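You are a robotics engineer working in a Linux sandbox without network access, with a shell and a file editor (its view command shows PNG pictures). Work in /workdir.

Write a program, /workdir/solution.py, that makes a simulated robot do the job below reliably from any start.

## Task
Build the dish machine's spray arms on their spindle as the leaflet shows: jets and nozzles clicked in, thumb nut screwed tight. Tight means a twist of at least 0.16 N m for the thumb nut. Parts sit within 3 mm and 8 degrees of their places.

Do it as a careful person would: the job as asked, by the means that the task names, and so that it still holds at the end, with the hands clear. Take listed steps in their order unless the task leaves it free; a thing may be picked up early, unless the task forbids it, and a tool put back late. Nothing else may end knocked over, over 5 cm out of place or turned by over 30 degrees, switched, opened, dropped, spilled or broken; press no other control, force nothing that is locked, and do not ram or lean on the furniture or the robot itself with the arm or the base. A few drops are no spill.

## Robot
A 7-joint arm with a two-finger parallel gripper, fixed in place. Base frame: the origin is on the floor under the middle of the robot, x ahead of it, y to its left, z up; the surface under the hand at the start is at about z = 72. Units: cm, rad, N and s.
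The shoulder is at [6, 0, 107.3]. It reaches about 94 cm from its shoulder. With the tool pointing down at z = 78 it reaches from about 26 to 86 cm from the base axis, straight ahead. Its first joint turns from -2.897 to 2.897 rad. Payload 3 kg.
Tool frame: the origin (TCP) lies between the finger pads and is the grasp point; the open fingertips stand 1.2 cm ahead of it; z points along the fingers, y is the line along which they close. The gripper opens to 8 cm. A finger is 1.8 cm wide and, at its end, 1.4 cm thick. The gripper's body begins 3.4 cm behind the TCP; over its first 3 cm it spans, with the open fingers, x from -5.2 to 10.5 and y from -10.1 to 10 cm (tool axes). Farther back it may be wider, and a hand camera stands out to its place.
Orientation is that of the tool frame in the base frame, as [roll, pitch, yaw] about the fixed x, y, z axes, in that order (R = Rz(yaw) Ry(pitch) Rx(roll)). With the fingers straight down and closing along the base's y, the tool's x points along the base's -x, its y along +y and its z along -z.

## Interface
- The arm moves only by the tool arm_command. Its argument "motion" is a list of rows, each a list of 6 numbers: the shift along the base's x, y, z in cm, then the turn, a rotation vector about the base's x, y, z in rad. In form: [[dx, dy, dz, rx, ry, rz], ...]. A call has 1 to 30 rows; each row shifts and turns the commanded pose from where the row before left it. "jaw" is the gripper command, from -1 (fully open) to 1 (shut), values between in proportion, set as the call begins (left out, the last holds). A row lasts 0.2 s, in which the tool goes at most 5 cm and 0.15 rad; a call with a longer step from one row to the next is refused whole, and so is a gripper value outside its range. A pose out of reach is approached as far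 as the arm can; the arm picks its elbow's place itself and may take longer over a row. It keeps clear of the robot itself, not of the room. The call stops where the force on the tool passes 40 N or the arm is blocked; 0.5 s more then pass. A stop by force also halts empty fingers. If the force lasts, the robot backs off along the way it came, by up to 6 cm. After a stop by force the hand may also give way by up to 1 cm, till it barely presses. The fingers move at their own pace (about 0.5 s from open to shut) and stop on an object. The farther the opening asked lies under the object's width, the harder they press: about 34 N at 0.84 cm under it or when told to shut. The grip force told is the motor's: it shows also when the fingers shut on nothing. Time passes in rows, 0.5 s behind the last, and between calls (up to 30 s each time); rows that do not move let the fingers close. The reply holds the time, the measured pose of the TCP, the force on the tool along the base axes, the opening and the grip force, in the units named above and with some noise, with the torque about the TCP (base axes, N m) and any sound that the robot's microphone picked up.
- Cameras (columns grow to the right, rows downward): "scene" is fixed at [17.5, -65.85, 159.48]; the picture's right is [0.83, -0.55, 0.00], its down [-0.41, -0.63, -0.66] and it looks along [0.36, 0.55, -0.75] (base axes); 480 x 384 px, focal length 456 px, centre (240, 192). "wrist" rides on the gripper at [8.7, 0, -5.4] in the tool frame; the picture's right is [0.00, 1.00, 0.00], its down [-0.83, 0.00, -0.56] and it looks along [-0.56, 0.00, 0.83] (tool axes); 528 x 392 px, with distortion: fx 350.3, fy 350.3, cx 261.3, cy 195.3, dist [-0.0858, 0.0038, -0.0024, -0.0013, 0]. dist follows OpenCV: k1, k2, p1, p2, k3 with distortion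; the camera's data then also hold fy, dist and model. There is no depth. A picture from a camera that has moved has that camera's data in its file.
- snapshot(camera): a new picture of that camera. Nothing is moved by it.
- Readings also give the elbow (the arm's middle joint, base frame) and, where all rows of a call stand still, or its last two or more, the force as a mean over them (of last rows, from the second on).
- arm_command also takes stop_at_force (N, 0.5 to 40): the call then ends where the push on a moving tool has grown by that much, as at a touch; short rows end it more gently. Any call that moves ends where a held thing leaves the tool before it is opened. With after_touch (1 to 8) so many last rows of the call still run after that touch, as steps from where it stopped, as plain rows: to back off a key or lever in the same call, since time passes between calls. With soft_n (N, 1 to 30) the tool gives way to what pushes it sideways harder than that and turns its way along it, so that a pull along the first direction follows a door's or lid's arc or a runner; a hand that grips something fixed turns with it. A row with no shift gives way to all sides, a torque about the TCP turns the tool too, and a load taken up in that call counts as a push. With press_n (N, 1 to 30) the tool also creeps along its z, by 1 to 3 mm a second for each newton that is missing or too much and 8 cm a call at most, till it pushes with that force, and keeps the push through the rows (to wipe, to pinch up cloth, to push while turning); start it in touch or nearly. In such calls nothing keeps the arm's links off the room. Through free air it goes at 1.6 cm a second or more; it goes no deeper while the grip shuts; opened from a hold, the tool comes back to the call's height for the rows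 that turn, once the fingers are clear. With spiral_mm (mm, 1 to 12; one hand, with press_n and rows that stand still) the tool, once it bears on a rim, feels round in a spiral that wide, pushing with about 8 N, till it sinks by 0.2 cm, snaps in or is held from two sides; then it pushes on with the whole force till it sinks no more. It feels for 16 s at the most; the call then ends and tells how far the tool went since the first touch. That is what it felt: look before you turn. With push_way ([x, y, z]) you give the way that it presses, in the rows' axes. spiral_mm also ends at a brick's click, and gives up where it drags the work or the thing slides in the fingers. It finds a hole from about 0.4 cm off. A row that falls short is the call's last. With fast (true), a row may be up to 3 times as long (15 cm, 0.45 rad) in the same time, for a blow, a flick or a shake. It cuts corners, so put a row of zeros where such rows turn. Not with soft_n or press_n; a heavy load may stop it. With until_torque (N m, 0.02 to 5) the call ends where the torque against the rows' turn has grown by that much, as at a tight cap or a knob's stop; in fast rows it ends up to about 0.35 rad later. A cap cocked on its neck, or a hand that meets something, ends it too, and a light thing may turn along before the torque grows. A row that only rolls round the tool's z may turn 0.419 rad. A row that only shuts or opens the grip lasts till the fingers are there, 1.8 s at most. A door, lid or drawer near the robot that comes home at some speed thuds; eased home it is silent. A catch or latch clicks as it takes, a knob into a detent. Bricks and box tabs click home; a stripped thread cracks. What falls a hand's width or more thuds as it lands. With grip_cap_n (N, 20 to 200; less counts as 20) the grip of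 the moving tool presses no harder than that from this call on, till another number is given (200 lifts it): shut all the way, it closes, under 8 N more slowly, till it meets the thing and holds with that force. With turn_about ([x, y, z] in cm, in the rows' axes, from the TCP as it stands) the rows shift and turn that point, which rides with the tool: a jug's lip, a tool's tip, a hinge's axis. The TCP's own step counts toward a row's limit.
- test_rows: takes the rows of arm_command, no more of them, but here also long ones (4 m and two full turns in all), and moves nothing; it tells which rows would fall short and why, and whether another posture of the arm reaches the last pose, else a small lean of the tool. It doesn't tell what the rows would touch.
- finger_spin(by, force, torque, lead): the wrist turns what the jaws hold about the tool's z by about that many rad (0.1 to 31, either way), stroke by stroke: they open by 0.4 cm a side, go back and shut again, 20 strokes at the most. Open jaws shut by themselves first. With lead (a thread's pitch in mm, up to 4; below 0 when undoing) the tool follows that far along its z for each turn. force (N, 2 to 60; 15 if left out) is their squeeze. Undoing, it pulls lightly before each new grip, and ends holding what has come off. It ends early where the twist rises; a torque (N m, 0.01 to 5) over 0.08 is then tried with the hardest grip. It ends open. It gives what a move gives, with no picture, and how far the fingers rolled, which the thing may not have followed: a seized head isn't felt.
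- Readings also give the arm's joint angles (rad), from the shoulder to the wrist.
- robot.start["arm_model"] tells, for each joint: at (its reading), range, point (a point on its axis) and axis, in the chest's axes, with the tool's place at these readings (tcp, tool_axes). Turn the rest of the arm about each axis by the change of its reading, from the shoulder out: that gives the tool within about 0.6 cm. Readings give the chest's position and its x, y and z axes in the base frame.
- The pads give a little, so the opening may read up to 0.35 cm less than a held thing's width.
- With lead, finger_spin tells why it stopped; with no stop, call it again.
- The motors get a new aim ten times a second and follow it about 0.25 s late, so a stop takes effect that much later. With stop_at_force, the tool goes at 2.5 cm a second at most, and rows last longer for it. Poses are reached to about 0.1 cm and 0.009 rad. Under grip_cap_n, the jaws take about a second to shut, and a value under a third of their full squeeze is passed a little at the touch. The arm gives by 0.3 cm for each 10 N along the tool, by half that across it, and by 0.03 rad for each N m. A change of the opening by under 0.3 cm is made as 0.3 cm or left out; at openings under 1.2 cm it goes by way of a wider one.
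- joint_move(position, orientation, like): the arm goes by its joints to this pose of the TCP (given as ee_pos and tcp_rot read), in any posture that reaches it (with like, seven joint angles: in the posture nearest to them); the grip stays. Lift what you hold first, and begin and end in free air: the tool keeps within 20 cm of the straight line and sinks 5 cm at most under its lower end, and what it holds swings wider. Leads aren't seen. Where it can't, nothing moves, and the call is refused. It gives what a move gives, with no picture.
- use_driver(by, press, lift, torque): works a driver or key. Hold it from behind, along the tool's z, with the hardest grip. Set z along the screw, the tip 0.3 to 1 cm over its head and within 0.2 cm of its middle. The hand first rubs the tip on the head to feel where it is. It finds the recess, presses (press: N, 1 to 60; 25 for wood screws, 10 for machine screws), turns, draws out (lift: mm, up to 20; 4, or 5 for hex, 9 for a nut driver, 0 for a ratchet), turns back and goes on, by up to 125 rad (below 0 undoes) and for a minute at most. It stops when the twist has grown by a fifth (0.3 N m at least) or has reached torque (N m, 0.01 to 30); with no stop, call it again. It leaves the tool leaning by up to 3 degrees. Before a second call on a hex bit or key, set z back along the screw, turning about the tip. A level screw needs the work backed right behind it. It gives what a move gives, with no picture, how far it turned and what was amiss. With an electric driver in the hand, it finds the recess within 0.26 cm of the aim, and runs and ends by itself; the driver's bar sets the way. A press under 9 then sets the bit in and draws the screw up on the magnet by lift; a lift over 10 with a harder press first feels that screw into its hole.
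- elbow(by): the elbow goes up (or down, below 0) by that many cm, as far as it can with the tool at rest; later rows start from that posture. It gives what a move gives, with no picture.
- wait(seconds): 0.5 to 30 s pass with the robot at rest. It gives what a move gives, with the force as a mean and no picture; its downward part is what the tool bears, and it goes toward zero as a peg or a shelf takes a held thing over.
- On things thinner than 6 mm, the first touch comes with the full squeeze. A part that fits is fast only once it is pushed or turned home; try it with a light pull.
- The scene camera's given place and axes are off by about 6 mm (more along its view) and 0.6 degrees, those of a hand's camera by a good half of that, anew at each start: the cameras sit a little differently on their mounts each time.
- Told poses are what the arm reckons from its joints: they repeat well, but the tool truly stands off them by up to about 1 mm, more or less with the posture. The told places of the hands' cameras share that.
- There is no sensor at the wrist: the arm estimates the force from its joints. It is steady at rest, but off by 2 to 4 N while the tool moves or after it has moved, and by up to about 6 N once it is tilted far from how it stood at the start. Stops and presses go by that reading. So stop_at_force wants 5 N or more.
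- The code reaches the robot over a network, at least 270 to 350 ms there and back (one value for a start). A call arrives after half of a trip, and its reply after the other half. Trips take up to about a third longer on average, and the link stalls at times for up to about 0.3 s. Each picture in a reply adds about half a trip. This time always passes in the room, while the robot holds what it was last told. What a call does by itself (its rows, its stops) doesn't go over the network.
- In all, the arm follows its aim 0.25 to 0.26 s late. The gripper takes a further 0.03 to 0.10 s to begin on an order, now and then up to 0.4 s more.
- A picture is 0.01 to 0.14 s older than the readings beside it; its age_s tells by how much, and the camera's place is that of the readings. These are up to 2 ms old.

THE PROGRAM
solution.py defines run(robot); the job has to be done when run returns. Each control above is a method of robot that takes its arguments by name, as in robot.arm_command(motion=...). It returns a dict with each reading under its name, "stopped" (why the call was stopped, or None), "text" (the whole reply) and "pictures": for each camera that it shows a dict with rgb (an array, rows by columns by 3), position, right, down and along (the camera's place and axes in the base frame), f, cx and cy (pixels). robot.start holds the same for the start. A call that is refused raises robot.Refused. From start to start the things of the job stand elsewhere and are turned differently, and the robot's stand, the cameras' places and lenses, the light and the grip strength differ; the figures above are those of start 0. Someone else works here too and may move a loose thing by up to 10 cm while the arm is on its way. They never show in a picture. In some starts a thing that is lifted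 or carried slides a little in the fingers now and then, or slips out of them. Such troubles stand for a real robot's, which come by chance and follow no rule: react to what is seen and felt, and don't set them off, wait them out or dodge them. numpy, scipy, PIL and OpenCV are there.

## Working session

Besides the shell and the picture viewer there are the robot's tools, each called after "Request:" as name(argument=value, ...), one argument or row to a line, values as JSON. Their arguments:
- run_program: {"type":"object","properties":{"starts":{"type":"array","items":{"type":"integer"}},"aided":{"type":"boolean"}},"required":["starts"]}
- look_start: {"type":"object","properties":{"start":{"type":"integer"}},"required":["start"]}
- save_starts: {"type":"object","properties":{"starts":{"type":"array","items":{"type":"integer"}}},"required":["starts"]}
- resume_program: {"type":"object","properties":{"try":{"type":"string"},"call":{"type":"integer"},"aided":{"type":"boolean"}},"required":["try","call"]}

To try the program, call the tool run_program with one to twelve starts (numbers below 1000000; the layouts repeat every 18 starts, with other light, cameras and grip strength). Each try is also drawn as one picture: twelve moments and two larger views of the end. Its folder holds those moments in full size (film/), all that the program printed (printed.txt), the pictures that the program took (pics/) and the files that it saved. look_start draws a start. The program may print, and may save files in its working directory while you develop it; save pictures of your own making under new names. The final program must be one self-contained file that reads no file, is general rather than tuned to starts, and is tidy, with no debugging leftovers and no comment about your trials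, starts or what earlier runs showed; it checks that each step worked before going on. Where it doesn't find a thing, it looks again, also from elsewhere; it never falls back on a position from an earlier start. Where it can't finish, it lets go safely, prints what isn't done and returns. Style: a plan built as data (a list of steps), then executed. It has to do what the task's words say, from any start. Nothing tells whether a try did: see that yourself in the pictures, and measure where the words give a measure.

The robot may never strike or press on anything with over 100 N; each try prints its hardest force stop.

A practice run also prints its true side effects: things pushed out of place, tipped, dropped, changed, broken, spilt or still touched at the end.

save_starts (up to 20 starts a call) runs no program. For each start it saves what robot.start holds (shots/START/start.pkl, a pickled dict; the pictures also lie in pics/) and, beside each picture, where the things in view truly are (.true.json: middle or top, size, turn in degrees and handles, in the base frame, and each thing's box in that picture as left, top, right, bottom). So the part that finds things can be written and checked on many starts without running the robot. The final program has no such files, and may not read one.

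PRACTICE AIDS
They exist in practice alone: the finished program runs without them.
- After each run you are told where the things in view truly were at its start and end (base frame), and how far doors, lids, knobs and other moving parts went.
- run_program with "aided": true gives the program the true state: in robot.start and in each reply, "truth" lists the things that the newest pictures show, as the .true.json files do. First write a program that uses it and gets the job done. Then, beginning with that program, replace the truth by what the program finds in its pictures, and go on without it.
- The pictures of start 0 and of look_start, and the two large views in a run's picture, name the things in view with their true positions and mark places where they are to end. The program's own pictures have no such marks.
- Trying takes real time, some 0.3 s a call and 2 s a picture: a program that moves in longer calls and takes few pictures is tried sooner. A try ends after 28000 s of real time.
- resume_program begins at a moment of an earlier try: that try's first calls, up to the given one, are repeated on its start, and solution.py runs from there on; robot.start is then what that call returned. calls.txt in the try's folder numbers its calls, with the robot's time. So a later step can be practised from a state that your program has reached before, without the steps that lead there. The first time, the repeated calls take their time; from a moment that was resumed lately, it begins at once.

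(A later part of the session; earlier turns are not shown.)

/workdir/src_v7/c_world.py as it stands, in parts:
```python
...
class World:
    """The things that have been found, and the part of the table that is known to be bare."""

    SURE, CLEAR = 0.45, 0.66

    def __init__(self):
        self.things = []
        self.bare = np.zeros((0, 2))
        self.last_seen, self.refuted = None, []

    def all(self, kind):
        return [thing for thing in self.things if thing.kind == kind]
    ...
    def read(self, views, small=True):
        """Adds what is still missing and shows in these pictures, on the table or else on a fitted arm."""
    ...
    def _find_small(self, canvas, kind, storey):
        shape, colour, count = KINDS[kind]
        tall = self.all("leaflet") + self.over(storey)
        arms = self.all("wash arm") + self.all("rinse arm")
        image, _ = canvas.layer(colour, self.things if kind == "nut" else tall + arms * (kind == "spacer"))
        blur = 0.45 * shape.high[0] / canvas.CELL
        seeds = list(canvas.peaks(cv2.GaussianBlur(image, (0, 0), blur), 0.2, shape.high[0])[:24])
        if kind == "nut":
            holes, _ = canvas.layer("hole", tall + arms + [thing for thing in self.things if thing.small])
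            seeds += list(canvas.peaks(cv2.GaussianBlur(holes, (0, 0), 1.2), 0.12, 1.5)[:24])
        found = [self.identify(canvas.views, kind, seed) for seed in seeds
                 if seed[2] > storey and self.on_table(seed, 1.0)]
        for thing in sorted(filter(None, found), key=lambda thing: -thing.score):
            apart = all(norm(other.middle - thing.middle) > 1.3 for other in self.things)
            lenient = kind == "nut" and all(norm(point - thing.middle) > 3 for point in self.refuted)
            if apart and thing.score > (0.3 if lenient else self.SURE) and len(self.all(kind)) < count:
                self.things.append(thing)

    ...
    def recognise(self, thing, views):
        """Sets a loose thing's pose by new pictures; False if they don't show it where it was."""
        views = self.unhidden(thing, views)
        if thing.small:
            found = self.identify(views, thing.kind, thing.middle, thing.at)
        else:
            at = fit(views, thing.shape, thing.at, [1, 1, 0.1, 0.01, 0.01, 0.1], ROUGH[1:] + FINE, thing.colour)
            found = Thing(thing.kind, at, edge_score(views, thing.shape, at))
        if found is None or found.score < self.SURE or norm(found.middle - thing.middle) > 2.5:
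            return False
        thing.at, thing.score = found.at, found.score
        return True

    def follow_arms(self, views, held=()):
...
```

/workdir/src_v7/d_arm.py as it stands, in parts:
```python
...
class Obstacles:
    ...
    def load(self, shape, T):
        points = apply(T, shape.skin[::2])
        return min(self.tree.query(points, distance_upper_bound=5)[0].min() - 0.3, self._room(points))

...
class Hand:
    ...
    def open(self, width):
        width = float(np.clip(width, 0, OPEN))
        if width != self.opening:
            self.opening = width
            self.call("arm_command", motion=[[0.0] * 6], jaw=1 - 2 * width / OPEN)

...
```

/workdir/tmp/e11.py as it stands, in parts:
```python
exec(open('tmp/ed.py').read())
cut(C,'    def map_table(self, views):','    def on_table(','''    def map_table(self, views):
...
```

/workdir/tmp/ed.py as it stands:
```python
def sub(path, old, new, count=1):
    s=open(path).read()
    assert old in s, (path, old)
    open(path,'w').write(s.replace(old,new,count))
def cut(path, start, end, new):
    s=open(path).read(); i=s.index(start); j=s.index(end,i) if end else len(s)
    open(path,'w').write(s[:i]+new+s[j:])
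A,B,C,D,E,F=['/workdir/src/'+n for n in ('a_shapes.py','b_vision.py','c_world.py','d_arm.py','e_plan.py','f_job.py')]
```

```bash
cd /workdir; cat > tmp/e20.py <<'E'
exec(open('tmp/ed.py').read())
sub(C,'''        if found is None or found.score < self.SURE or norm(found.middle - thing.middle) > 2.5:
            return False
        thing.at, thing.score = found.at, found.score
        return True
''','''        shift = np.inf if found is None else norm(found.middle - thing.middle)
        # The nut mirrors what is round it, so a faint likeness will do where it has been seen well before.
        known = thing.kind == "nut" and thing.score > self.SURE and shift < 1
        if shift > 2.5 or found.score < (self.FAINT if known else self.SURE):
            return False
        thing.at, thing.score = found.at, max(found.score, thing.score)
        return True
''')
sub(C,"SURE, CLEAR = 0.45, 0.66","FAINT, SURE, CLEAR = 0.3, 0.45, 0.66")
sub(C,"(0.3 if lenient else self.SURE)","(self.FAINT if lenient else self.SURE)")
E
python tmp/e20.py; cat runs/048_start416/printed.txt; sed -n '380,395p;428,440p;512,520p;575,590p' runs/048_start416/calls.txt; cat tmp/t5.py; cat tmp/build.py
```

```text
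Hitch: the arm did not get through: stopped in row 23: the held thing left the tool; the commanded pose is now the measured one
Hitch: there is no way to grip the nozzle
Hitch: there is no way to grip the nozzle
Hitch: there is no way to grip the nozzle
Hitch: there is no way to grip the nozzle
Hitch: there is no way to grip the nozzle
Hitch: there is no way to grip the nozzle
Hitch: there is no way to grip the nozzle
Hitch: there is no way to grip the nozzle
Not done: fourth nozzle in the rinse arm; washer on the spindle; arms crossed; thumb nut screwed tight; arms still crossed
380 820.2 s arm_command
381 821.6 s arm_command
382 824.9 s arm_command
383 826.1 s arm_command
384 828.5 s arm_command
385 829.6 s arm_command
386 830.6 s arm_command
387 831.6 s arm_command
388 832.6 s arm_command
389 833.6 s arm_command
390 834.6 s arm_command
391 836.2 s arm_command
392 837.4 s arm_command
393 839.4 s arm_command
394 839.7 s snapshot
395 842.7 s arm_command
428 899.0 s arm_command
429 902.0 s arm_command
430 903.2 s arm_command
431 905.4 s arm_command
432 905.7 s snapshot
433 911.9 s arm_command
434 913.5 s arm_command
435 919.8 s arm_command
436 921.1 s arm_command
437 921.4 s snapshot
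438 924.1 s arm_command
439 924.4 s snapshot
440 926.7 s arm_command
512 1053.7 s arm_command
513 1056.3 s arm_command
514 1057.7 s arm_command
515 1059.3 s arm_command
516 1059.7 s snapshot
517 1067.3 s arm_command
518 1069.5 s arm_command
519 1070.7 s arm_command
520 1071.0 s snapshot
575 1234.2 s snapshot
576 1237.8 s arm_command
577 1238.1 s snapshot
578 1247.9 s arm_command
579 1254.8 s arm_command
580 1255.0 s snapshot
581 1262.4 s arm_command
582 1265.8 s arm_command
583 1266.1 s snapshot
584 1273.5 s arm_command
585 1276.9 s arm_command
586 1278.3 s arm_command
587 1278.6 s snapshot
588 1288.9 s arm_command
589 1294.9 s arm_command
590 1295.3 s snapshot
exec(open('/workdir/tmp/dv.py').read())
st=pickle.load(open('shots/2/start.pkl','rb')); ch=Chain(st); q=np.array(st['joint angles']); print(ch.low,ch.high,ch.pivots[0],ch.pivots[1])
for z in (73,76,78,83):
  for name,head,pitches in (('box down',math.pi,(0,-20,-35,-45,-55,-65)),('cam down',0,(0,20,31,45))):
    out=[]
    for p in pitches:
        rs=np.arange(70,105,.5); T=[pose((6+r,0,z),hand_axes(head,p*DEG)) for r in rs]
        j,s=ch.postures(T,q); ok=np.isfinite(s); r0=rs[ok].max() if ok.any() else 0
        j0=np.tile(j[np.flatnonzero(ok)[-1]],(len(rs),1)); jj,e=ch.approach(np.array(T),j0,60,margin=0.02)
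        out.append(f'{p}: {r0}/{rs[e<0.003].max()} q4={jj[e<0.003][-1,3]:.2f} q6={jj[e<0.003][-1,5]:.2f}')
    print(z,name,out)
"""usage: build.py [final] | [dev] [save] [resume RUN NNN] [call N] [hook file]"""
import sys,glob,base64,re
a=sys.argv[1:]
s=''.join(open(f).read() for f in sorted(glob.glob('/workdir/src/[a-z]_*.py')))
if 'final' not in a:
    r=None;n=0
    if 'resume' in a:
        d=glob.glob('/workdir/runs/'+a[a.index('resume')+1]+'*')[0]; n=int(a[a.index('resume')+2]); r=f'{d}/ck{n:03d}.pkl'
        if 'call' in a: n=int(a[a.index('call')+1])
        else: n=max(int(l.split()[0]) for l in open(d+'/calls.txt') if l.split()[0].isdigit() and int(l.split()[0])<=n and 'snapshot' not in l)
        print('try',d.split('/')[-1],'call',n)
    s+=f"\nSAVE={'save' in a}\nRESUME={base64.b64encode(open(r,'rb').read()) if r else None!r}\nRESUME_N={n}\n"
    s+=open('/workdir/tmp/dev_tail.py').read().replace('DEV_HOOK',open(a[a.index('hook')+1]).read() if 'hook' in a else '')
compile(s,'solution.py','exec')
open('/workdir/solution.py','w').write(s); print(len(s.split('\n')),'lines')
```

```bash
cd /workdir; cat > solution.py <<'E'
def run(robot):
    s = robot.start
    print(s["ee_pos"], s["tcp_rot"], s["contact_force"], s["finger_gap"], s["stopped"], [l for l in s["text"].splitlines() if "stop" in l or "heard" in l])
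E
```

```text
(no output)
```

Request:
resume_program(
  try="048_start416",
  call=436,
)

```text
start 416: the program ran to its end; ended at 921 s after 0 calls; force stops 1, the hardest at 53 N; side effects: none; picture: runs/049_start416/film.png
truly, at the start (base frame, cm): arm bearing middle [52.6, 28.2, 72.5], turned -112.0 degrees; wash arm middle [73.4, 14.0, 73.2], turned -89.0 degrees; arm spacer middle [81.5, -1.1, 73.1], turned -102.0 degrees; rinse arm middle [73.4, -36.4, 73.0], turned -92.0 degrees; thrust washer middle [64.7, -43.4, 74.8], turned -67.0 degrees; red jet middle [53.8, -4.2, 73.0], turned -108.0 degrees; blue jet middle [81.1, 19.5, 73.0], turned 87.0 degrees; blue jet middle [63.8, -0.9, 73.0], turned 46.0 degrees; red jet middle [62.5, -22.0, 73.0], turned 46.0 degrees; rinse nozzle middle [57.7, -23.9, 72.7], turned 162.0 degrees; rinse nozzle middle [80.1, -37.3, 72.7], turned -16.0 degrees; rinse nozzle middle [68.4, -17.5, 72.7], turned 12.0 degrees; rinse nozzle middle [74.6, -17.4, 72.7], turned 166.0 degrees; thumb nut middle [74.7, -12.6, 72.8], turned 170.0 degrees; nozzle rack middle [60.6, -40.8, 73.3], turned -67.0 degrees
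truly, at the end (base frame, cm): wash arm middle [66.5, -11.0, 77.7], turned -145.0 degrees; rinse arm middle [66.5, -11.0, 82.1], turned -56.0 degrees; thrust washer middle [64.7, -43.4, 74.8], turned -67.0 degrees; red jet middle [56.3, -18.2, 78.6], turned -84.0 degrees; blue jet middle [61.2, -14.7, 78.6], turned 123.0 degrees; blue jet middle [71.9, -7.2, 78.6], turned 138.0 degrees; red jet middle [76.8, -3.8, 78.6], turned 91.0 degrees; rinse nozzle middle [83.0, -48.0, 72.8], turned -156.0 degrees; rinse nozzle middle [63.4, -6.5, 82.9], turned -161.0 degrees; rinse nozzle middle [48.3, -50.1, 72.8], turned 61.0 degrees; nozzle rack middle [60.6, -40.8, 73.3], turned -67.0 degrees
[47.45, -49.86, 83.46] [-3.14, 0.177, 2.626] [0.6, -1.6, -0.7] 3.0 None ['stops so far: 1, the hardest at 53 N']
```

Request:
resume_program(
  try="048_start416",
  call=395,
)

```text
start 416: the program ran to its end; ended at 843 s after 0 calls; force stops 0; side effects: wa nozzle2 is still touched; picture: runs/050_start416/film.png
truly, at the start (base frame, cm): arm bearing middle [52.6, 28.2, 72.5], turned -112.0 degrees; wash arm middle [73.4, 14.0, 73.2], turned -89.0 degrees; arm spacer middle [81.5, -1.1, 73.1], turned -102.0 degrees; rinse arm middle [73.4, -36.4, 73.0], turned -92.0 degrees; thrust washer middle [64.7, -43.4, 74.8], turned -67.0 degrees; red jet middle [53.8, -4.2, 73.0], turned -108.0 degrees; blue jet middle [81.1, 19.5, 73.0], turned 87.0 degrees; blue jet middle [63.8, -0.9, 73.0], turned 46.0 degrees; red jet middle [62.5, -22.0, 73.0], turned 46.0 degrees; rinse nozzle middle [57.7, -23.9, 72.7], turned 162.0 degrees; rinse nozzle middle [80.1, -37.3, 72.7], turned -16.0 degrees; rinse nozzle middle [68.4, -17.5, 72.7], turned 12.0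 degrees; rinse nozzle middle [74.6, -17.4, 72.7], turned 166.0 degrees; thumb nut middle [74.7, -12.6, 72.8], turned 170.0 degrees; nozzle rack middle [60.6, -40.8, 73.3], turned -67.0 degrees
truly, at the end (base frame, cm): wash arm middle [66.5, -11.0, 77.7], turned -145.0 degrees; arm spacer middle [66.5, -11.0, 80.0], turned -117.0 degrees; rinse arm middle [66.5, -11.0, 82.2], turned -56.0 degrees; thrust washer middle [64.7, -43.4, 74.8], turned -67.0 degrees; blue jet middle [71.8, -7.2, 78.6], turned 138.0 degrees; red jet middle [76.7, -3.8, 78.6], turned 91.0 degrees; rinse nozzle middle [80.1, -37.3, 72.7], turned -16.0 degrees; rinse nozzle middle [63.4, -6.4, 83.2], turned -162.0 degrees; jet rack middle [62.5, 15.0, 73.2], turned -90.0 degrees; spray arm leaflet middle [95.5, -3.9, 85.3], turned -93.0 degrees; nozzle rack middle [60.6, -40.8, 73.3], turned -67.0 degrees
[62.67, -6.89, 83.83] [2.688, -1.415, 1.069] [-0.9, 0.4, 3.6] 1.37 None []
```

```bash
cd /workdir; awk 'NR>1{d=$2-p; if(d>4) print $0, d} {p=$2}' runs/048_start416/calls.txt | awk '$1<440' | tr '\n' ';' | sed 's/ s arm_command//g'; echo; sed -n '396,428p' runs/048_start416/calls.txt | tr '\n' ';' | sed 's/ s arm_command//g'
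```

```text
13 53.6 32.8;25 82.0 10.7;27 88.0 5.7;29 101.6 13.2;39 123.9 4.8;45 137.4 5.5;55 159.8 6.2;61 178.2 10.3;80 215.3 4.5;89 236.1 6.2;96 251.0 4.3;107 276.2 7.5;114 294.6 6.9;118 303.8 5.7;120 308.2 4.1;132 336.5 7.4;138 349.4 4.5;148 370.3 5.2;152 380.3 6.2;167 408.4 4.7;171 419.1 6.9;186 448.7 6.6;214 496.4 5.8;224 518.0 7.6;250 565.0 6.4;260 586.7 8;289 640.3 7.7;300 665.3 7.7;326 714.0 9;340 743.3 6.4;346 755.8 5.9;356 774.2 4.2;360 783.2 5.2;375 813.1 6.9;409 866.1 6.3;423 892.0 5.1;433 911.9 6.2;435 919.8 6.3;
396 843.9;397 845.1;398 846.4;399 847.6;400 848.8;401 850.0;402 851.2;403 852.5;404 854.0;405 855.3;406 857.9;407 859.5;408 859.8 s snapshot;409 866.1;410 867.3;411 867.6 s snapshot;412 870.8;413 871.1 s snapshot;414 874.1;415 875.5;416 879.1;417 880.3;418 881.5;419 882.7;420 884.0;421 886.5;422 886.9 s snapshot;423 892.0;424 893.2;425 893.5 s snapshot;426 896.3;427 896.6 s snapshot;428 899.0;
```

```bash
cd /workdir; cat tmp/ps.py; python - <<'E'
import glob,json
sn=[int(l.split()[0]) for l in open('runs/048_start416/calls.txt') if 'snapshot' in l]
fs=sorted(glob.glob('runs/048_start416/pics/*_wrist.json'))
print(len(sn),len(fs))
for c,f in zip(sn,fs[1:]):
    if 340<c<445: j=json.load(open(f)); print(c,f[-14:-11],[round(x,1) for x in j['position']],[round(x,2) for x in j['along']])
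E
```

```text
import sys,glob,cv2,numpy as np
d=glob.glob('/workdir/runs/'+sys.argv[1]+'*')[0]; a,b=int(sys.argv[2]),int(sys.argv[3]); cols=int(sys.argv[4]) if len(sys.argv)>4 else 6
ims=[]
for f in sorted(glob.glob(d+'/pics/*_wrist.png')):
    n=int(f.split('/')[-1].split('_')[0])
    if a<=n<=b:
        im=cv2.resize(cv2.imread(f),(1800//cols,int(1800/cols*392/528)),interpolation=cv2.INTER_AREA); cv2.putText(im,str(n),(4,16),0,.6,(0,0,255),2); ims.append(im)
ims+=[0*ims[0]]*(-len(ims)%cols)
cv2.imwrite('/workdir/tmp/o.png',np.vstack([np.hstack(ims[k:k+cols]) for k in range(0,len(ims),cols)]))
145 146
344 387 [58.7, -12.5, 95.4] [0.46, 0.09, -0.88]
348 391 [73.8, -27.4, 88.2] [-0.02, -0.63, -0.78]
350 393 [73.8, -27.4, 81.7] [-0.02, -0.63, -0.78]
355 398 [73.8, -27.3, 83.1] [-0.01, -0.63, -0.77]
357 400 [61.3, -3.6, 92.9] [0.37, -0.51, -0.78]
364 408 [61.4, -3.6, 93.7] [0.36, -0.52, -0.78]
367 411 [35.1, -23.8, 87.1] [0.6, -0.36, -0.71]
369 413 [35.0, -24.1, 80.5] [0.61, -0.35, -0.71]
374 418 [35.0, -24.1, 82.3] [0.6, -0.35, -0.72]
376 420 [55.3, -11.3, 97.9] [0.62, 0.38, -0.69]
378 422 [55.2, -11.3, 94.8] [0.62, 0.38, -0.69]
394 439 [59.6, -9.3, 93.2] [0.59, 0.43, -0.68]
408 453 [54.5, -11.7, 96.1] [0.62, 0.38, -0.69]
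411 456 [58.3, 0.7, 94.0] [0.36, -0.51, -0.78]
413 459 [58.4, 0.7, 91.8] [0.36, -0.51, -0.78]
422 468 [58.3, 1.1, 92.1] [0.35, -0.51, -0.79]
425 471 [70.3, -34.3, 87.2] [0.67, -0.2, -0.72]
427 473 [70.0, -34.3, 79.9] [0.73, -0.21, -0.66]
432 478 [69.7, -34.3, 81.4] [0.73, -0.2, -0.65]
437 484 [39.2, -45.1, 87.2] [0.61, -0.34, -0.72]
439 486 [39.5, -45.0, 80.6] [0.6, -0.35, -0.72]
444 491 [39.2, -45.1, 82.1] [0.61, -0.34, -0.72]
```

```bash
cd /workdir; python tmp/ps.py 048_start416 453 486 3; python - <<'E'
import json
for n in (468,471,473,478,484):
    j=json.load(open(f'/workdir/runs/048_start416/pics/{n}_wrist.json')); print(n,j['position'],j['right'],j['along'])
E
```

```text
468 [58.28, 1.06, 92.08] [0.8202, 0.5721, 0.0015] [0.3547, -0.5065, -0.786]
471 [70.27, -34.33, 87.16] [0.2945, 0.9556, 0.0012] [0.6662, -0.2044, -0.7173]
473 [69.97, -34.33, 79.89] [0.2773, 0.9608, 0.0012] [0.7254, -0.2085, -0.656]
478 [69.72, -34.26, 81.37] [0.2688, 0.9632, 0.0023] [0.7339, -0.2032, -0.6481]
484 [39.24, -45.13, 87.18] [0.4922, 0.8705, -0.0021] [0.6065, -0.3447, -0.7164]
```

View /workdir/tmp/o.png

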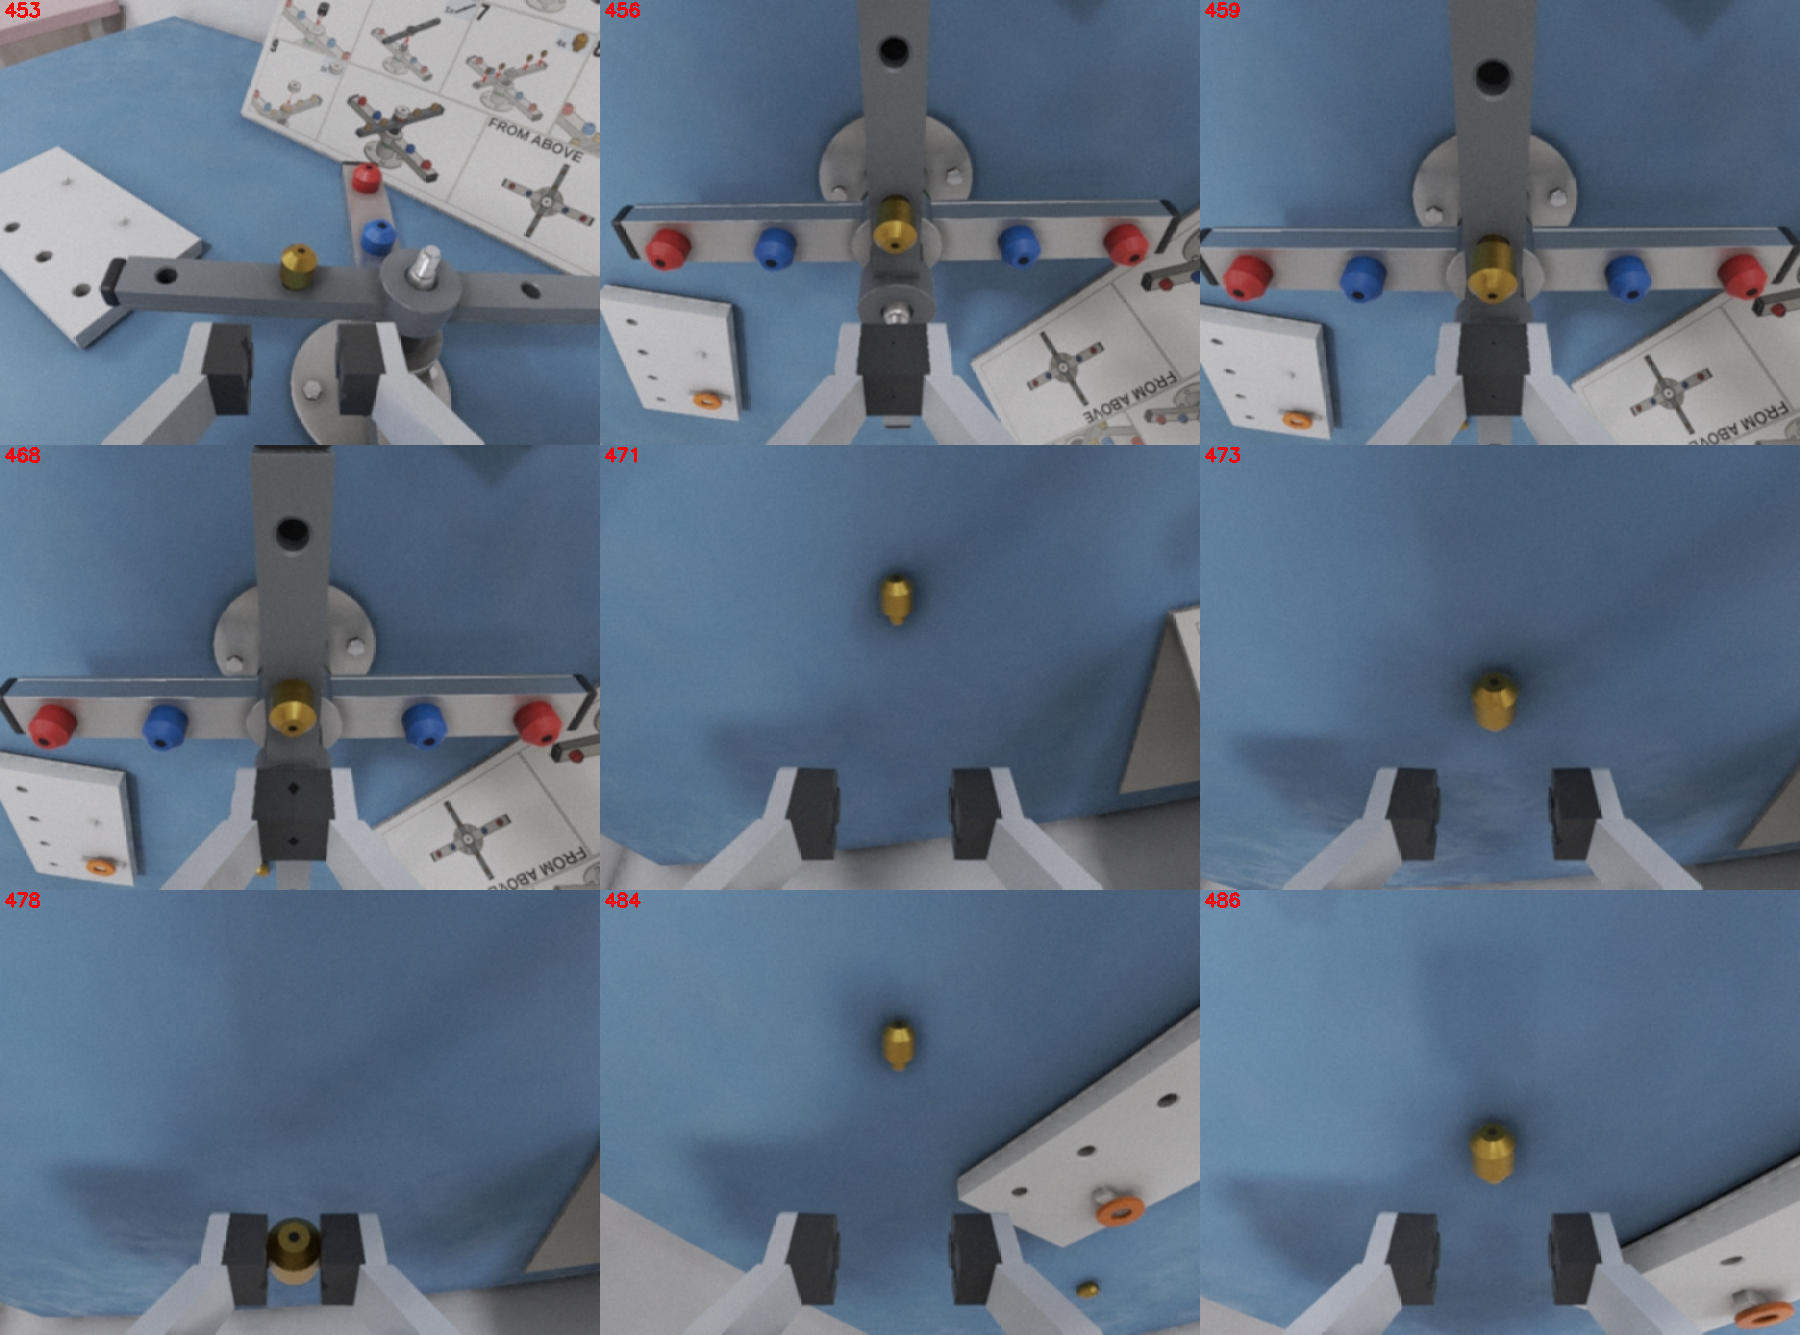

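Request:
resume_program(
  try="048_start416",
  call=419,
)

```text
start 416: the program ran to its end; ended at 883 s after 0 calls; force stops 0; side effects: wa nozzle2 is still touched; picture: runs/051_start416/film.png
truly, at the start (base frame, cm): arm bearing middle [52.6, 28.2, 72.5], turned -112.0 degrees; wash arm middle [73.4, 14.0, 73.2], turned -89.0 degrees; arm spacer middle [81.5, -1.1, 73.1], turned -102.0 degrees; rinse arm middle [73.4, -36.4, 73.0], turned -92.0 degrees; thrust washer middle [64.7, -43.4, 74.8], turned -67.0 degrees; red jet middle [53.8, -4.2, 73.0], turned -108.0 degrees; blue jet middle [81.1, 19.5, 73.0], turned 87.0 degrees; blue jet middle [63.8, -0.9, 73.0], turned 46.0 degrees; red jet middle [62.5, -22.0, 73.0], turned 46.0 degrees; rinse nozzle middle [57.7, -23.9, 72.7], turned 162.0 degrees; rinse nozzle middle [80.1, -37.3, 72.7], turned -16.0 degrees; rinse nozzle middle [68.4, -17.5, 72.7], turned 12.0 degrees; rinse nozzle middle [74.6, -17.4, 72.7], turned 166.0 degrees; thumb nut middle [74.7, -12.6, 72.8], turned 170.0 degrees; nozzle rack middle [60.6, -40.8, 73.3], turned -67.0 degrees
truly, at the end (base frame, cm): wash arm middle [66.5, -11.0, 77.7], turned -145.0 degrees; arm spacer middle [66.5, -11.0, 80.0], turned -116.0 degrees; rinse arm middle [66.5, -11.0, 82.2], turned -55.0 degrees; thrust washer middle [64.7, -43.4, 74.8], turned -67.0 degrees; red jet middle [56.3, -18.2, 78.6], turned -84.0 degrees; blue jet middle [61.2, -14.7, 78.6], turned 123.0 degrees; blue jet middle [71.9, -7.2, 78.6], turned 138.0 degrees; red jet middle [76.8, -3.8, 78.6], turned 91.0 degrees; rinse nozzle middle [80.1, -37.3, 72.7], turned -16.0 degrees; rinse nozzle middle [63.4, -6.6, 82.9], turned -161.0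 degrees; rinse nozzle middle [48.3, -50.1, 72.8], turned 61.0 degrees; jet rack middle [62.5, 15.0, 73.2], turned -90.0 degrees; spray arm leaflet middle [95.5, -3.9, 85.3], turned -93.0 degrees; nozzle rack middle [60.6, -40.8, 73.3], turned -67.0 degrees
[63.54, -6.54, 85.37] [3.136, 0.072, 2.176] [-0.5, -0.2, 18.2] 0.0 None []
```

```bash
cd /workdir; cat runs/048_start423/printed.txt; python - <<'E'
import glob,json
sn=[int(l.split()[0]) for l in open('runs/048_start423/calls.txt') if 'snapshot' in l]
fs=sorted(glob.glob('runs/048_start423/pics/*_wrist.json'))
print(len(sn),len(fs))
print([(c,f.split('/')[-1].split('_')[0]) for c,f in zip(sn,fs[1:]) if 610<c<770])
E
awk 'NR>1{d=$2-p; if(d>8) print $0, d} {p=$2}' runs/048_start423/calls.txt | awk '$1>600' | tr '\n' ';' | sed 's/ s arm_command//g'
```

```text
Hitch: the nozzle did not click in
Hitch: the nozzle has fallen out of its socket
Hitch: there is no way to grip the nozzle
Hitch: there is no way to grip the nozzle
Hitch: there is no way to grip the nozzle
Hitch: there is no way to grip the nozzle
The spray arms are built.
171 172
[(617, '670'), (634, '687'), (637, '690'), (639, '692'), (668, '722'), (682, '736'), (685, '739'), (687, '741'), (690, '744'), (693, '748'), (695, '750'), (705, '760'), (708, '763'), (712, '768'), (714, '770'), (716, '772'), (719, '775'), (722, '778'), (724, '780'), (727, '784'), (729, '786'), (731, '788'), (734, '792'), (736, '794'), (738, '796'), (741, '799'), (744, '802'), (750, '808'), (752, '810'), (759, '817'), (761, '819'), (766, '824'), (769, '827')]
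694 1367.7 9.6;710 1443.4 32.9;717 1467.8 11.9;718 1500.7 32.9;725 1530.4 11.4;726 1564.3 33.9;732 1585.9 10.3;733 1618.2 32.3;888 2021.5 s finger_spin 63.1;889 2083.8 s finger_spin 62.3;890 2118.7 s finger_spin 34.9;
```

Request:
resume_program(
  try="048_start416",
  call=433,
)

```text
start 416: the program ran to its end; ended at 913 s after 0 calls; force stops 1, the hardest at 53 N; side effects: wa nozzle1 is still touched; picture: runs/052_start416/film.png
truly, at the start (base frame, cm): arm bearing middle [52.6, 28.2, 72.5], turned -112.0 degrees; wash arm middle [73.4, 14.0, 73.2], turned -89.0 degrees; arm spacer middle [81.5, -1.1, 73.1], turned -102.0 degrees; rinse arm middle [73.4, -36.4, 73.0], turned -92.0 degrees; thrust washer middle [64.7, -43.4, 74.8], turned -67.0 degrees; red jet middle [53.8, -4.2, 73.0], turned -108.0 degrees; blue jet middle [81.1, 19.5, 73.0], turned 87.0 degrees; blue jet middle [63.8, -0.9, 73.0], turned 46.0 degrees; red jet middle [62.5, -22.0, 73.0], turned 46.0 degrees; rinse nozzle middle [57.7, -23.9, 72.7], turned 162.0 degrees; rinse nozzle middle [80.1, -37.3, 72.7], turned -16.0 degrees; rinse nozzle middle [68.4, -17.5, 72.7], turned 12.0 degrees; rinse nozzle middle [74.6, -17.4, 72.7], turned 166.0 degrees; thumb nut middle [74.7, -12.6, 72.8], turned 170.0 degrees; nozzle rack middle [60.6, -40.8, 73.3], turned -67.0 degrees
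truly, at the end (base frame, cm): arm bearing middle [66.5, -11.0, 76.0], turned -168.0 degrees; wash arm middle [66.5, -11.0, 77.7], turned -145.0 degrees; arm spacer middle [66.5, -11.0, 80.0], turned -116.0 degrees; rinse arm middle [66.5, -11.0, 82.1], turned -56.0 degrees; thrust washer middle [64.7, -43.4, 74.8], turned -67.0 degrees; red jet middle [56.3, -18.2, 78.6], turned -84.0 degrees; blue jet middle [61.2, -14.7, 78.6], turned 123.0 degrees; blue jet middle [71.9, -7.2, 78.6], turned 138.0 degrees; red jet middle [76.8, -3.8, 78.6], turned 91.0 degrees; rinse nozzle middle [71.3, -24.4, 87.8], turned -108.0 degrees; rinse nozzle middle [63.4, -6.5, 82.9], turned -161.0 degrees; rinse nozzle middle [48.3, -50.1, 72.8], turned 61.0 degrees; thumb nut middle [43.8, 35.8, 72.8], turned -145.0 degrees; nozzle rack middle [60.6, -40.8, 73.3], turned -67.0 degrees; spray arm leaflet middle [95.5, -3.9, 85.3], turned -93.0 degrees; jet rack middle [62.5, 15.0, 73.2], turned -90.0 degrees
[71.15, -25.21, 88.76] [-2.896, -1.352, 1.014] [1.8, -2.9, 0.8] 1.37 None ['stops so far: 1, the hardest at 53 N']
```

```bash
cd /workdir; python tmp/ps.py 048_start423 736 810 5
```

```text
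(no output)
```

View /workdir/tmp/o.png

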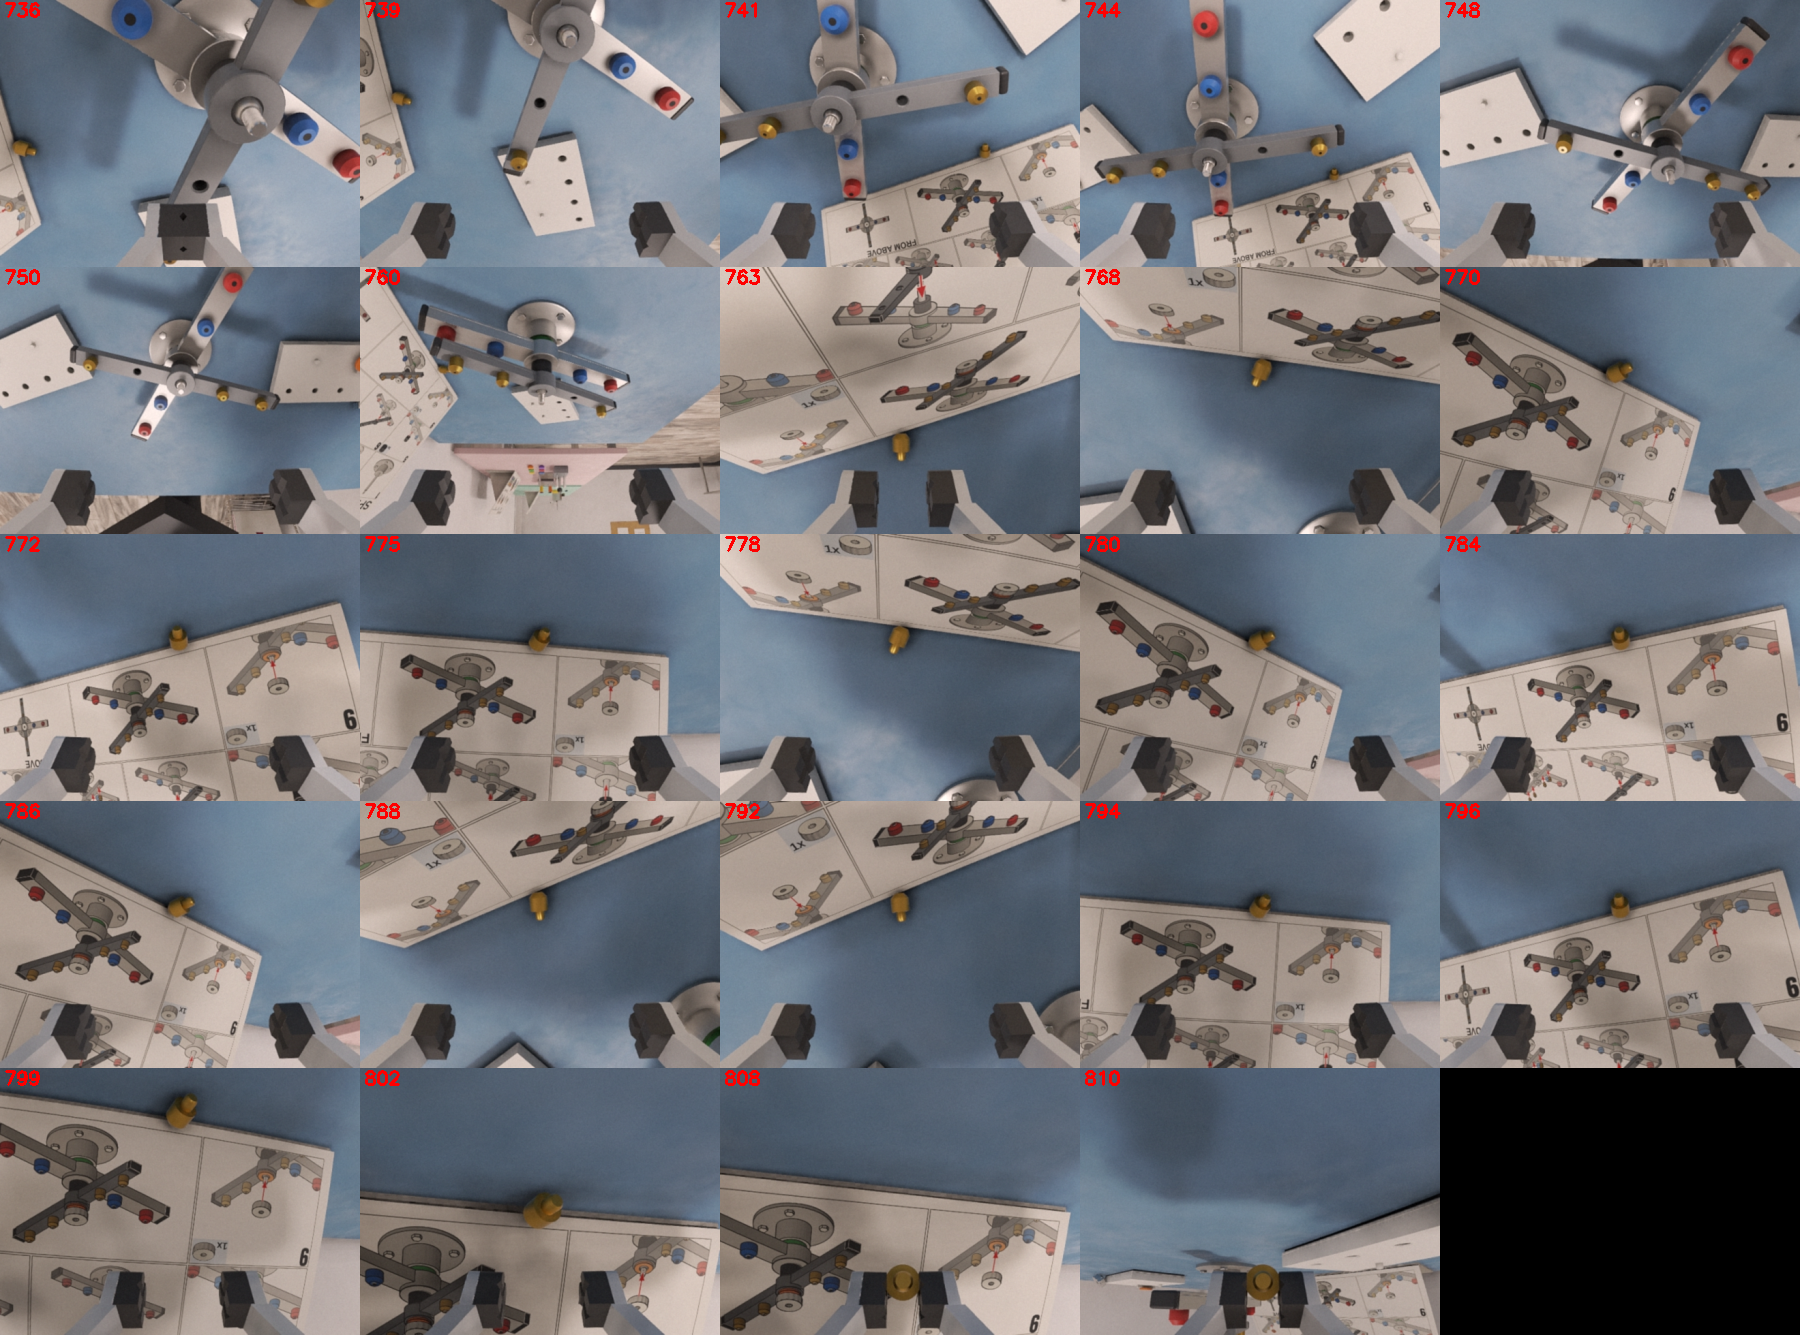

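Request:
resume_program(
  try="048_start416",
  call=428,
)

```text
start 416: the program ran to its end; ended at 899 s after 0 calls; force stops 1, the hardest at 53 N; side effects: none; picture: runs/053_start416/film.png
truly, at the start (base frame, cm): arm bearing middle [52.6, 28.2, 72.5], turned -112.0 degrees; wash arm middle [73.4, 14.0, 73.2], turned -89.0 degrees; arm spacer middle [81.5, -1.1, 73.1], turned -102.0 degrees; rinse arm middle [73.4, -36.4, 73.0], turned -92.0 degrees; thrust washer middle [64.7, -43.4, 74.8], turned -67.0 degrees; red jet middle [53.8, -4.2, 73.0], turned -108.0 degrees; blue jet middle [81.1, 19.5, 73.0], turned 87.0 degrees; blue jet middle [63.8, -0.9, 73.0], turned 46.0 degrees; red jet middle [62.5, -22.0, 73.0], turned 46.0 degrees; rinse nozzle middle [57.7, -23.9, 72.7], turned 162.0 degrees; rinse nozzle middle [80.1, -37.3, 72.7], turned -16.0 degrees; rinse nozzle middle [68.4, -17.5, 72.7], turned 12.0 degrees; rinse nozzle middle [74.6, -17.4, 72.7], turned 166.0 degrees; thumb nut middle [74.7, -12.6, 72.8], turned 170.0 degrees; nozzle rack middle [60.6, -40.8, 73.3], turned -67.0 degrees
truly, at the end (base frame, cm): wash arm middle [66.5, -11.0, 77.7], turned -145.0 degrees; rinse arm middle [66.5, -11.0, 82.1], turned -56.0 degrees; thrust washer middle [64.7, -43.4, 74.8], turned -67.0 degrees; red jet middle [56.3, -18.2, 78.6], turned -84.0 degrees; blue jet middle [61.2, -14.7, 78.6], turned 123.0 degrees; blue jet middle [71.9, -7.2, 78.6], turned 138.0 degrees; red jet middle [76.8, -3.8, 78.6], turned 91.0 degrees; rinse nozzle middle [80.1, -37.3, 72.7], turned -16.0 degrees; rinse nozzle middle [63.4, -6.5, 82.9], turned -161.0 degrees; rinse nozzle middle [48.3, -50.1, 72.8], turned 61.0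 degrees; nozzle rack middle [60.6, -40.8, 73.3], turned -67.0 degrees; spray arm leaflet middle [95.5, -3.9, 85.3], turned -93.0 degrees
[79.18, -37.04, 76.42] [3.14, 0.259, 2.858] [1.5, -0.9, -0.3] 3.0 None ['stops so far: 1, the hardest at 53 N']
```

Request:
resume_program(
  try="048_start416",
  call=420,
)

```text
start 416: the program ran to its end; ended at 884 s after 0 calls; force stops 1, the hardest at 53 N; side effects: wa nozzle2 is still touched; picture: runs/054_start416/film.png
truly, at the start (base frame, cm): arm bearing middle [52.6, 28.2, 72.5], turned -112.0 degrees; wash arm middle [73.4, 14.0, 73.2], turned -89.0 degrees; arm spacer middle [81.5, -1.1, 73.1], turned -102.0 degrees; rinse arm middle [73.4, -36.4, 73.0], turned -92.0 degrees; thrust washer middle [64.7, -43.4, 74.8], turned -67.0 degrees; red jet middle [53.8, -4.2, 73.0], turned -108.0 degrees; blue jet middle [81.1, 19.5, 73.0], turned 87.0 degrees; blue jet middle [63.8, -0.9, 73.0], turned 46.0 degrees; red jet middle [62.5, -22.0, 73.0], turned 46.0 degrees; rinse nozzle middle [57.7, -23.9, 72.7], turned 162.0 degrees; rinse nozzle middle [80.1, -37.3, 72.7], turned -16.0 degrees; rinse nozzle middle [68.4, -17.5, 72.7], turned 12.0 degrees; rinse nozzle middle [74.6, -17.4, 72.7], turned 166.0 degrees; thumb nut middle [74.7, -12.6, 72.8], turned 170.0 degrees; nozzle rack middle [60.6, -40.8, 73.3], turned -67.0 degrees
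truly, at the end (base frame, cm): wash arm middle [66.5, -11.0, 77.7], turned -145.0 degrees; rinse arm middle [66.5, -11.0, 82.2], turned -56.0 degrees; thrust washer middle [64.7, -43.4, 74.8], turned -67.0 degrees; red jet middle [56.3, -18.2, 78.6], turned -84.0 degrees; blue jet middle [61.2, -14.7, 78.6], turned 123.0 degrees; blue jet middle [71.9, -7.2, 78.6], turned 138.0 degrees; red jet middle [76.8, -3.8, 78.6], turned 91.0 degrees; rinse nozzle middle [80.1, -37.3, 72.7], turned -16.0 degrees; rinse nozzle middle [63.4, -6.4, 82.6], turned -161.0 degrees; rinse nozzle middle [48.3, -50.1, 72.8], turned 61.0 degrees; jet rack middle [62.5, 15.0, 73.2], turned -90.0 degrees; spray arm leaflet middle [95.5, -3.9, 85.3], turned -93.0 degrees; nozzle rack middle [60.6, -40.8, 73.3], turned -67.0 degrees
[63.43, -6.37, 84.97] [3.14, 0.068, 2.178] [0.3, -0.6, 0.3] 0.0 stopped in row 2: the force on the tool passed its limit at 53 N (the readings are from after the stop); the commanded pose is now the measured one ['heard: snap', 'stops so far: 1, the hardest at 53 N', 'stopped in row 2: the force on the tool passed its limit at 53 N (the readings are from after the stop); the commanded pose is now the measured one']
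```

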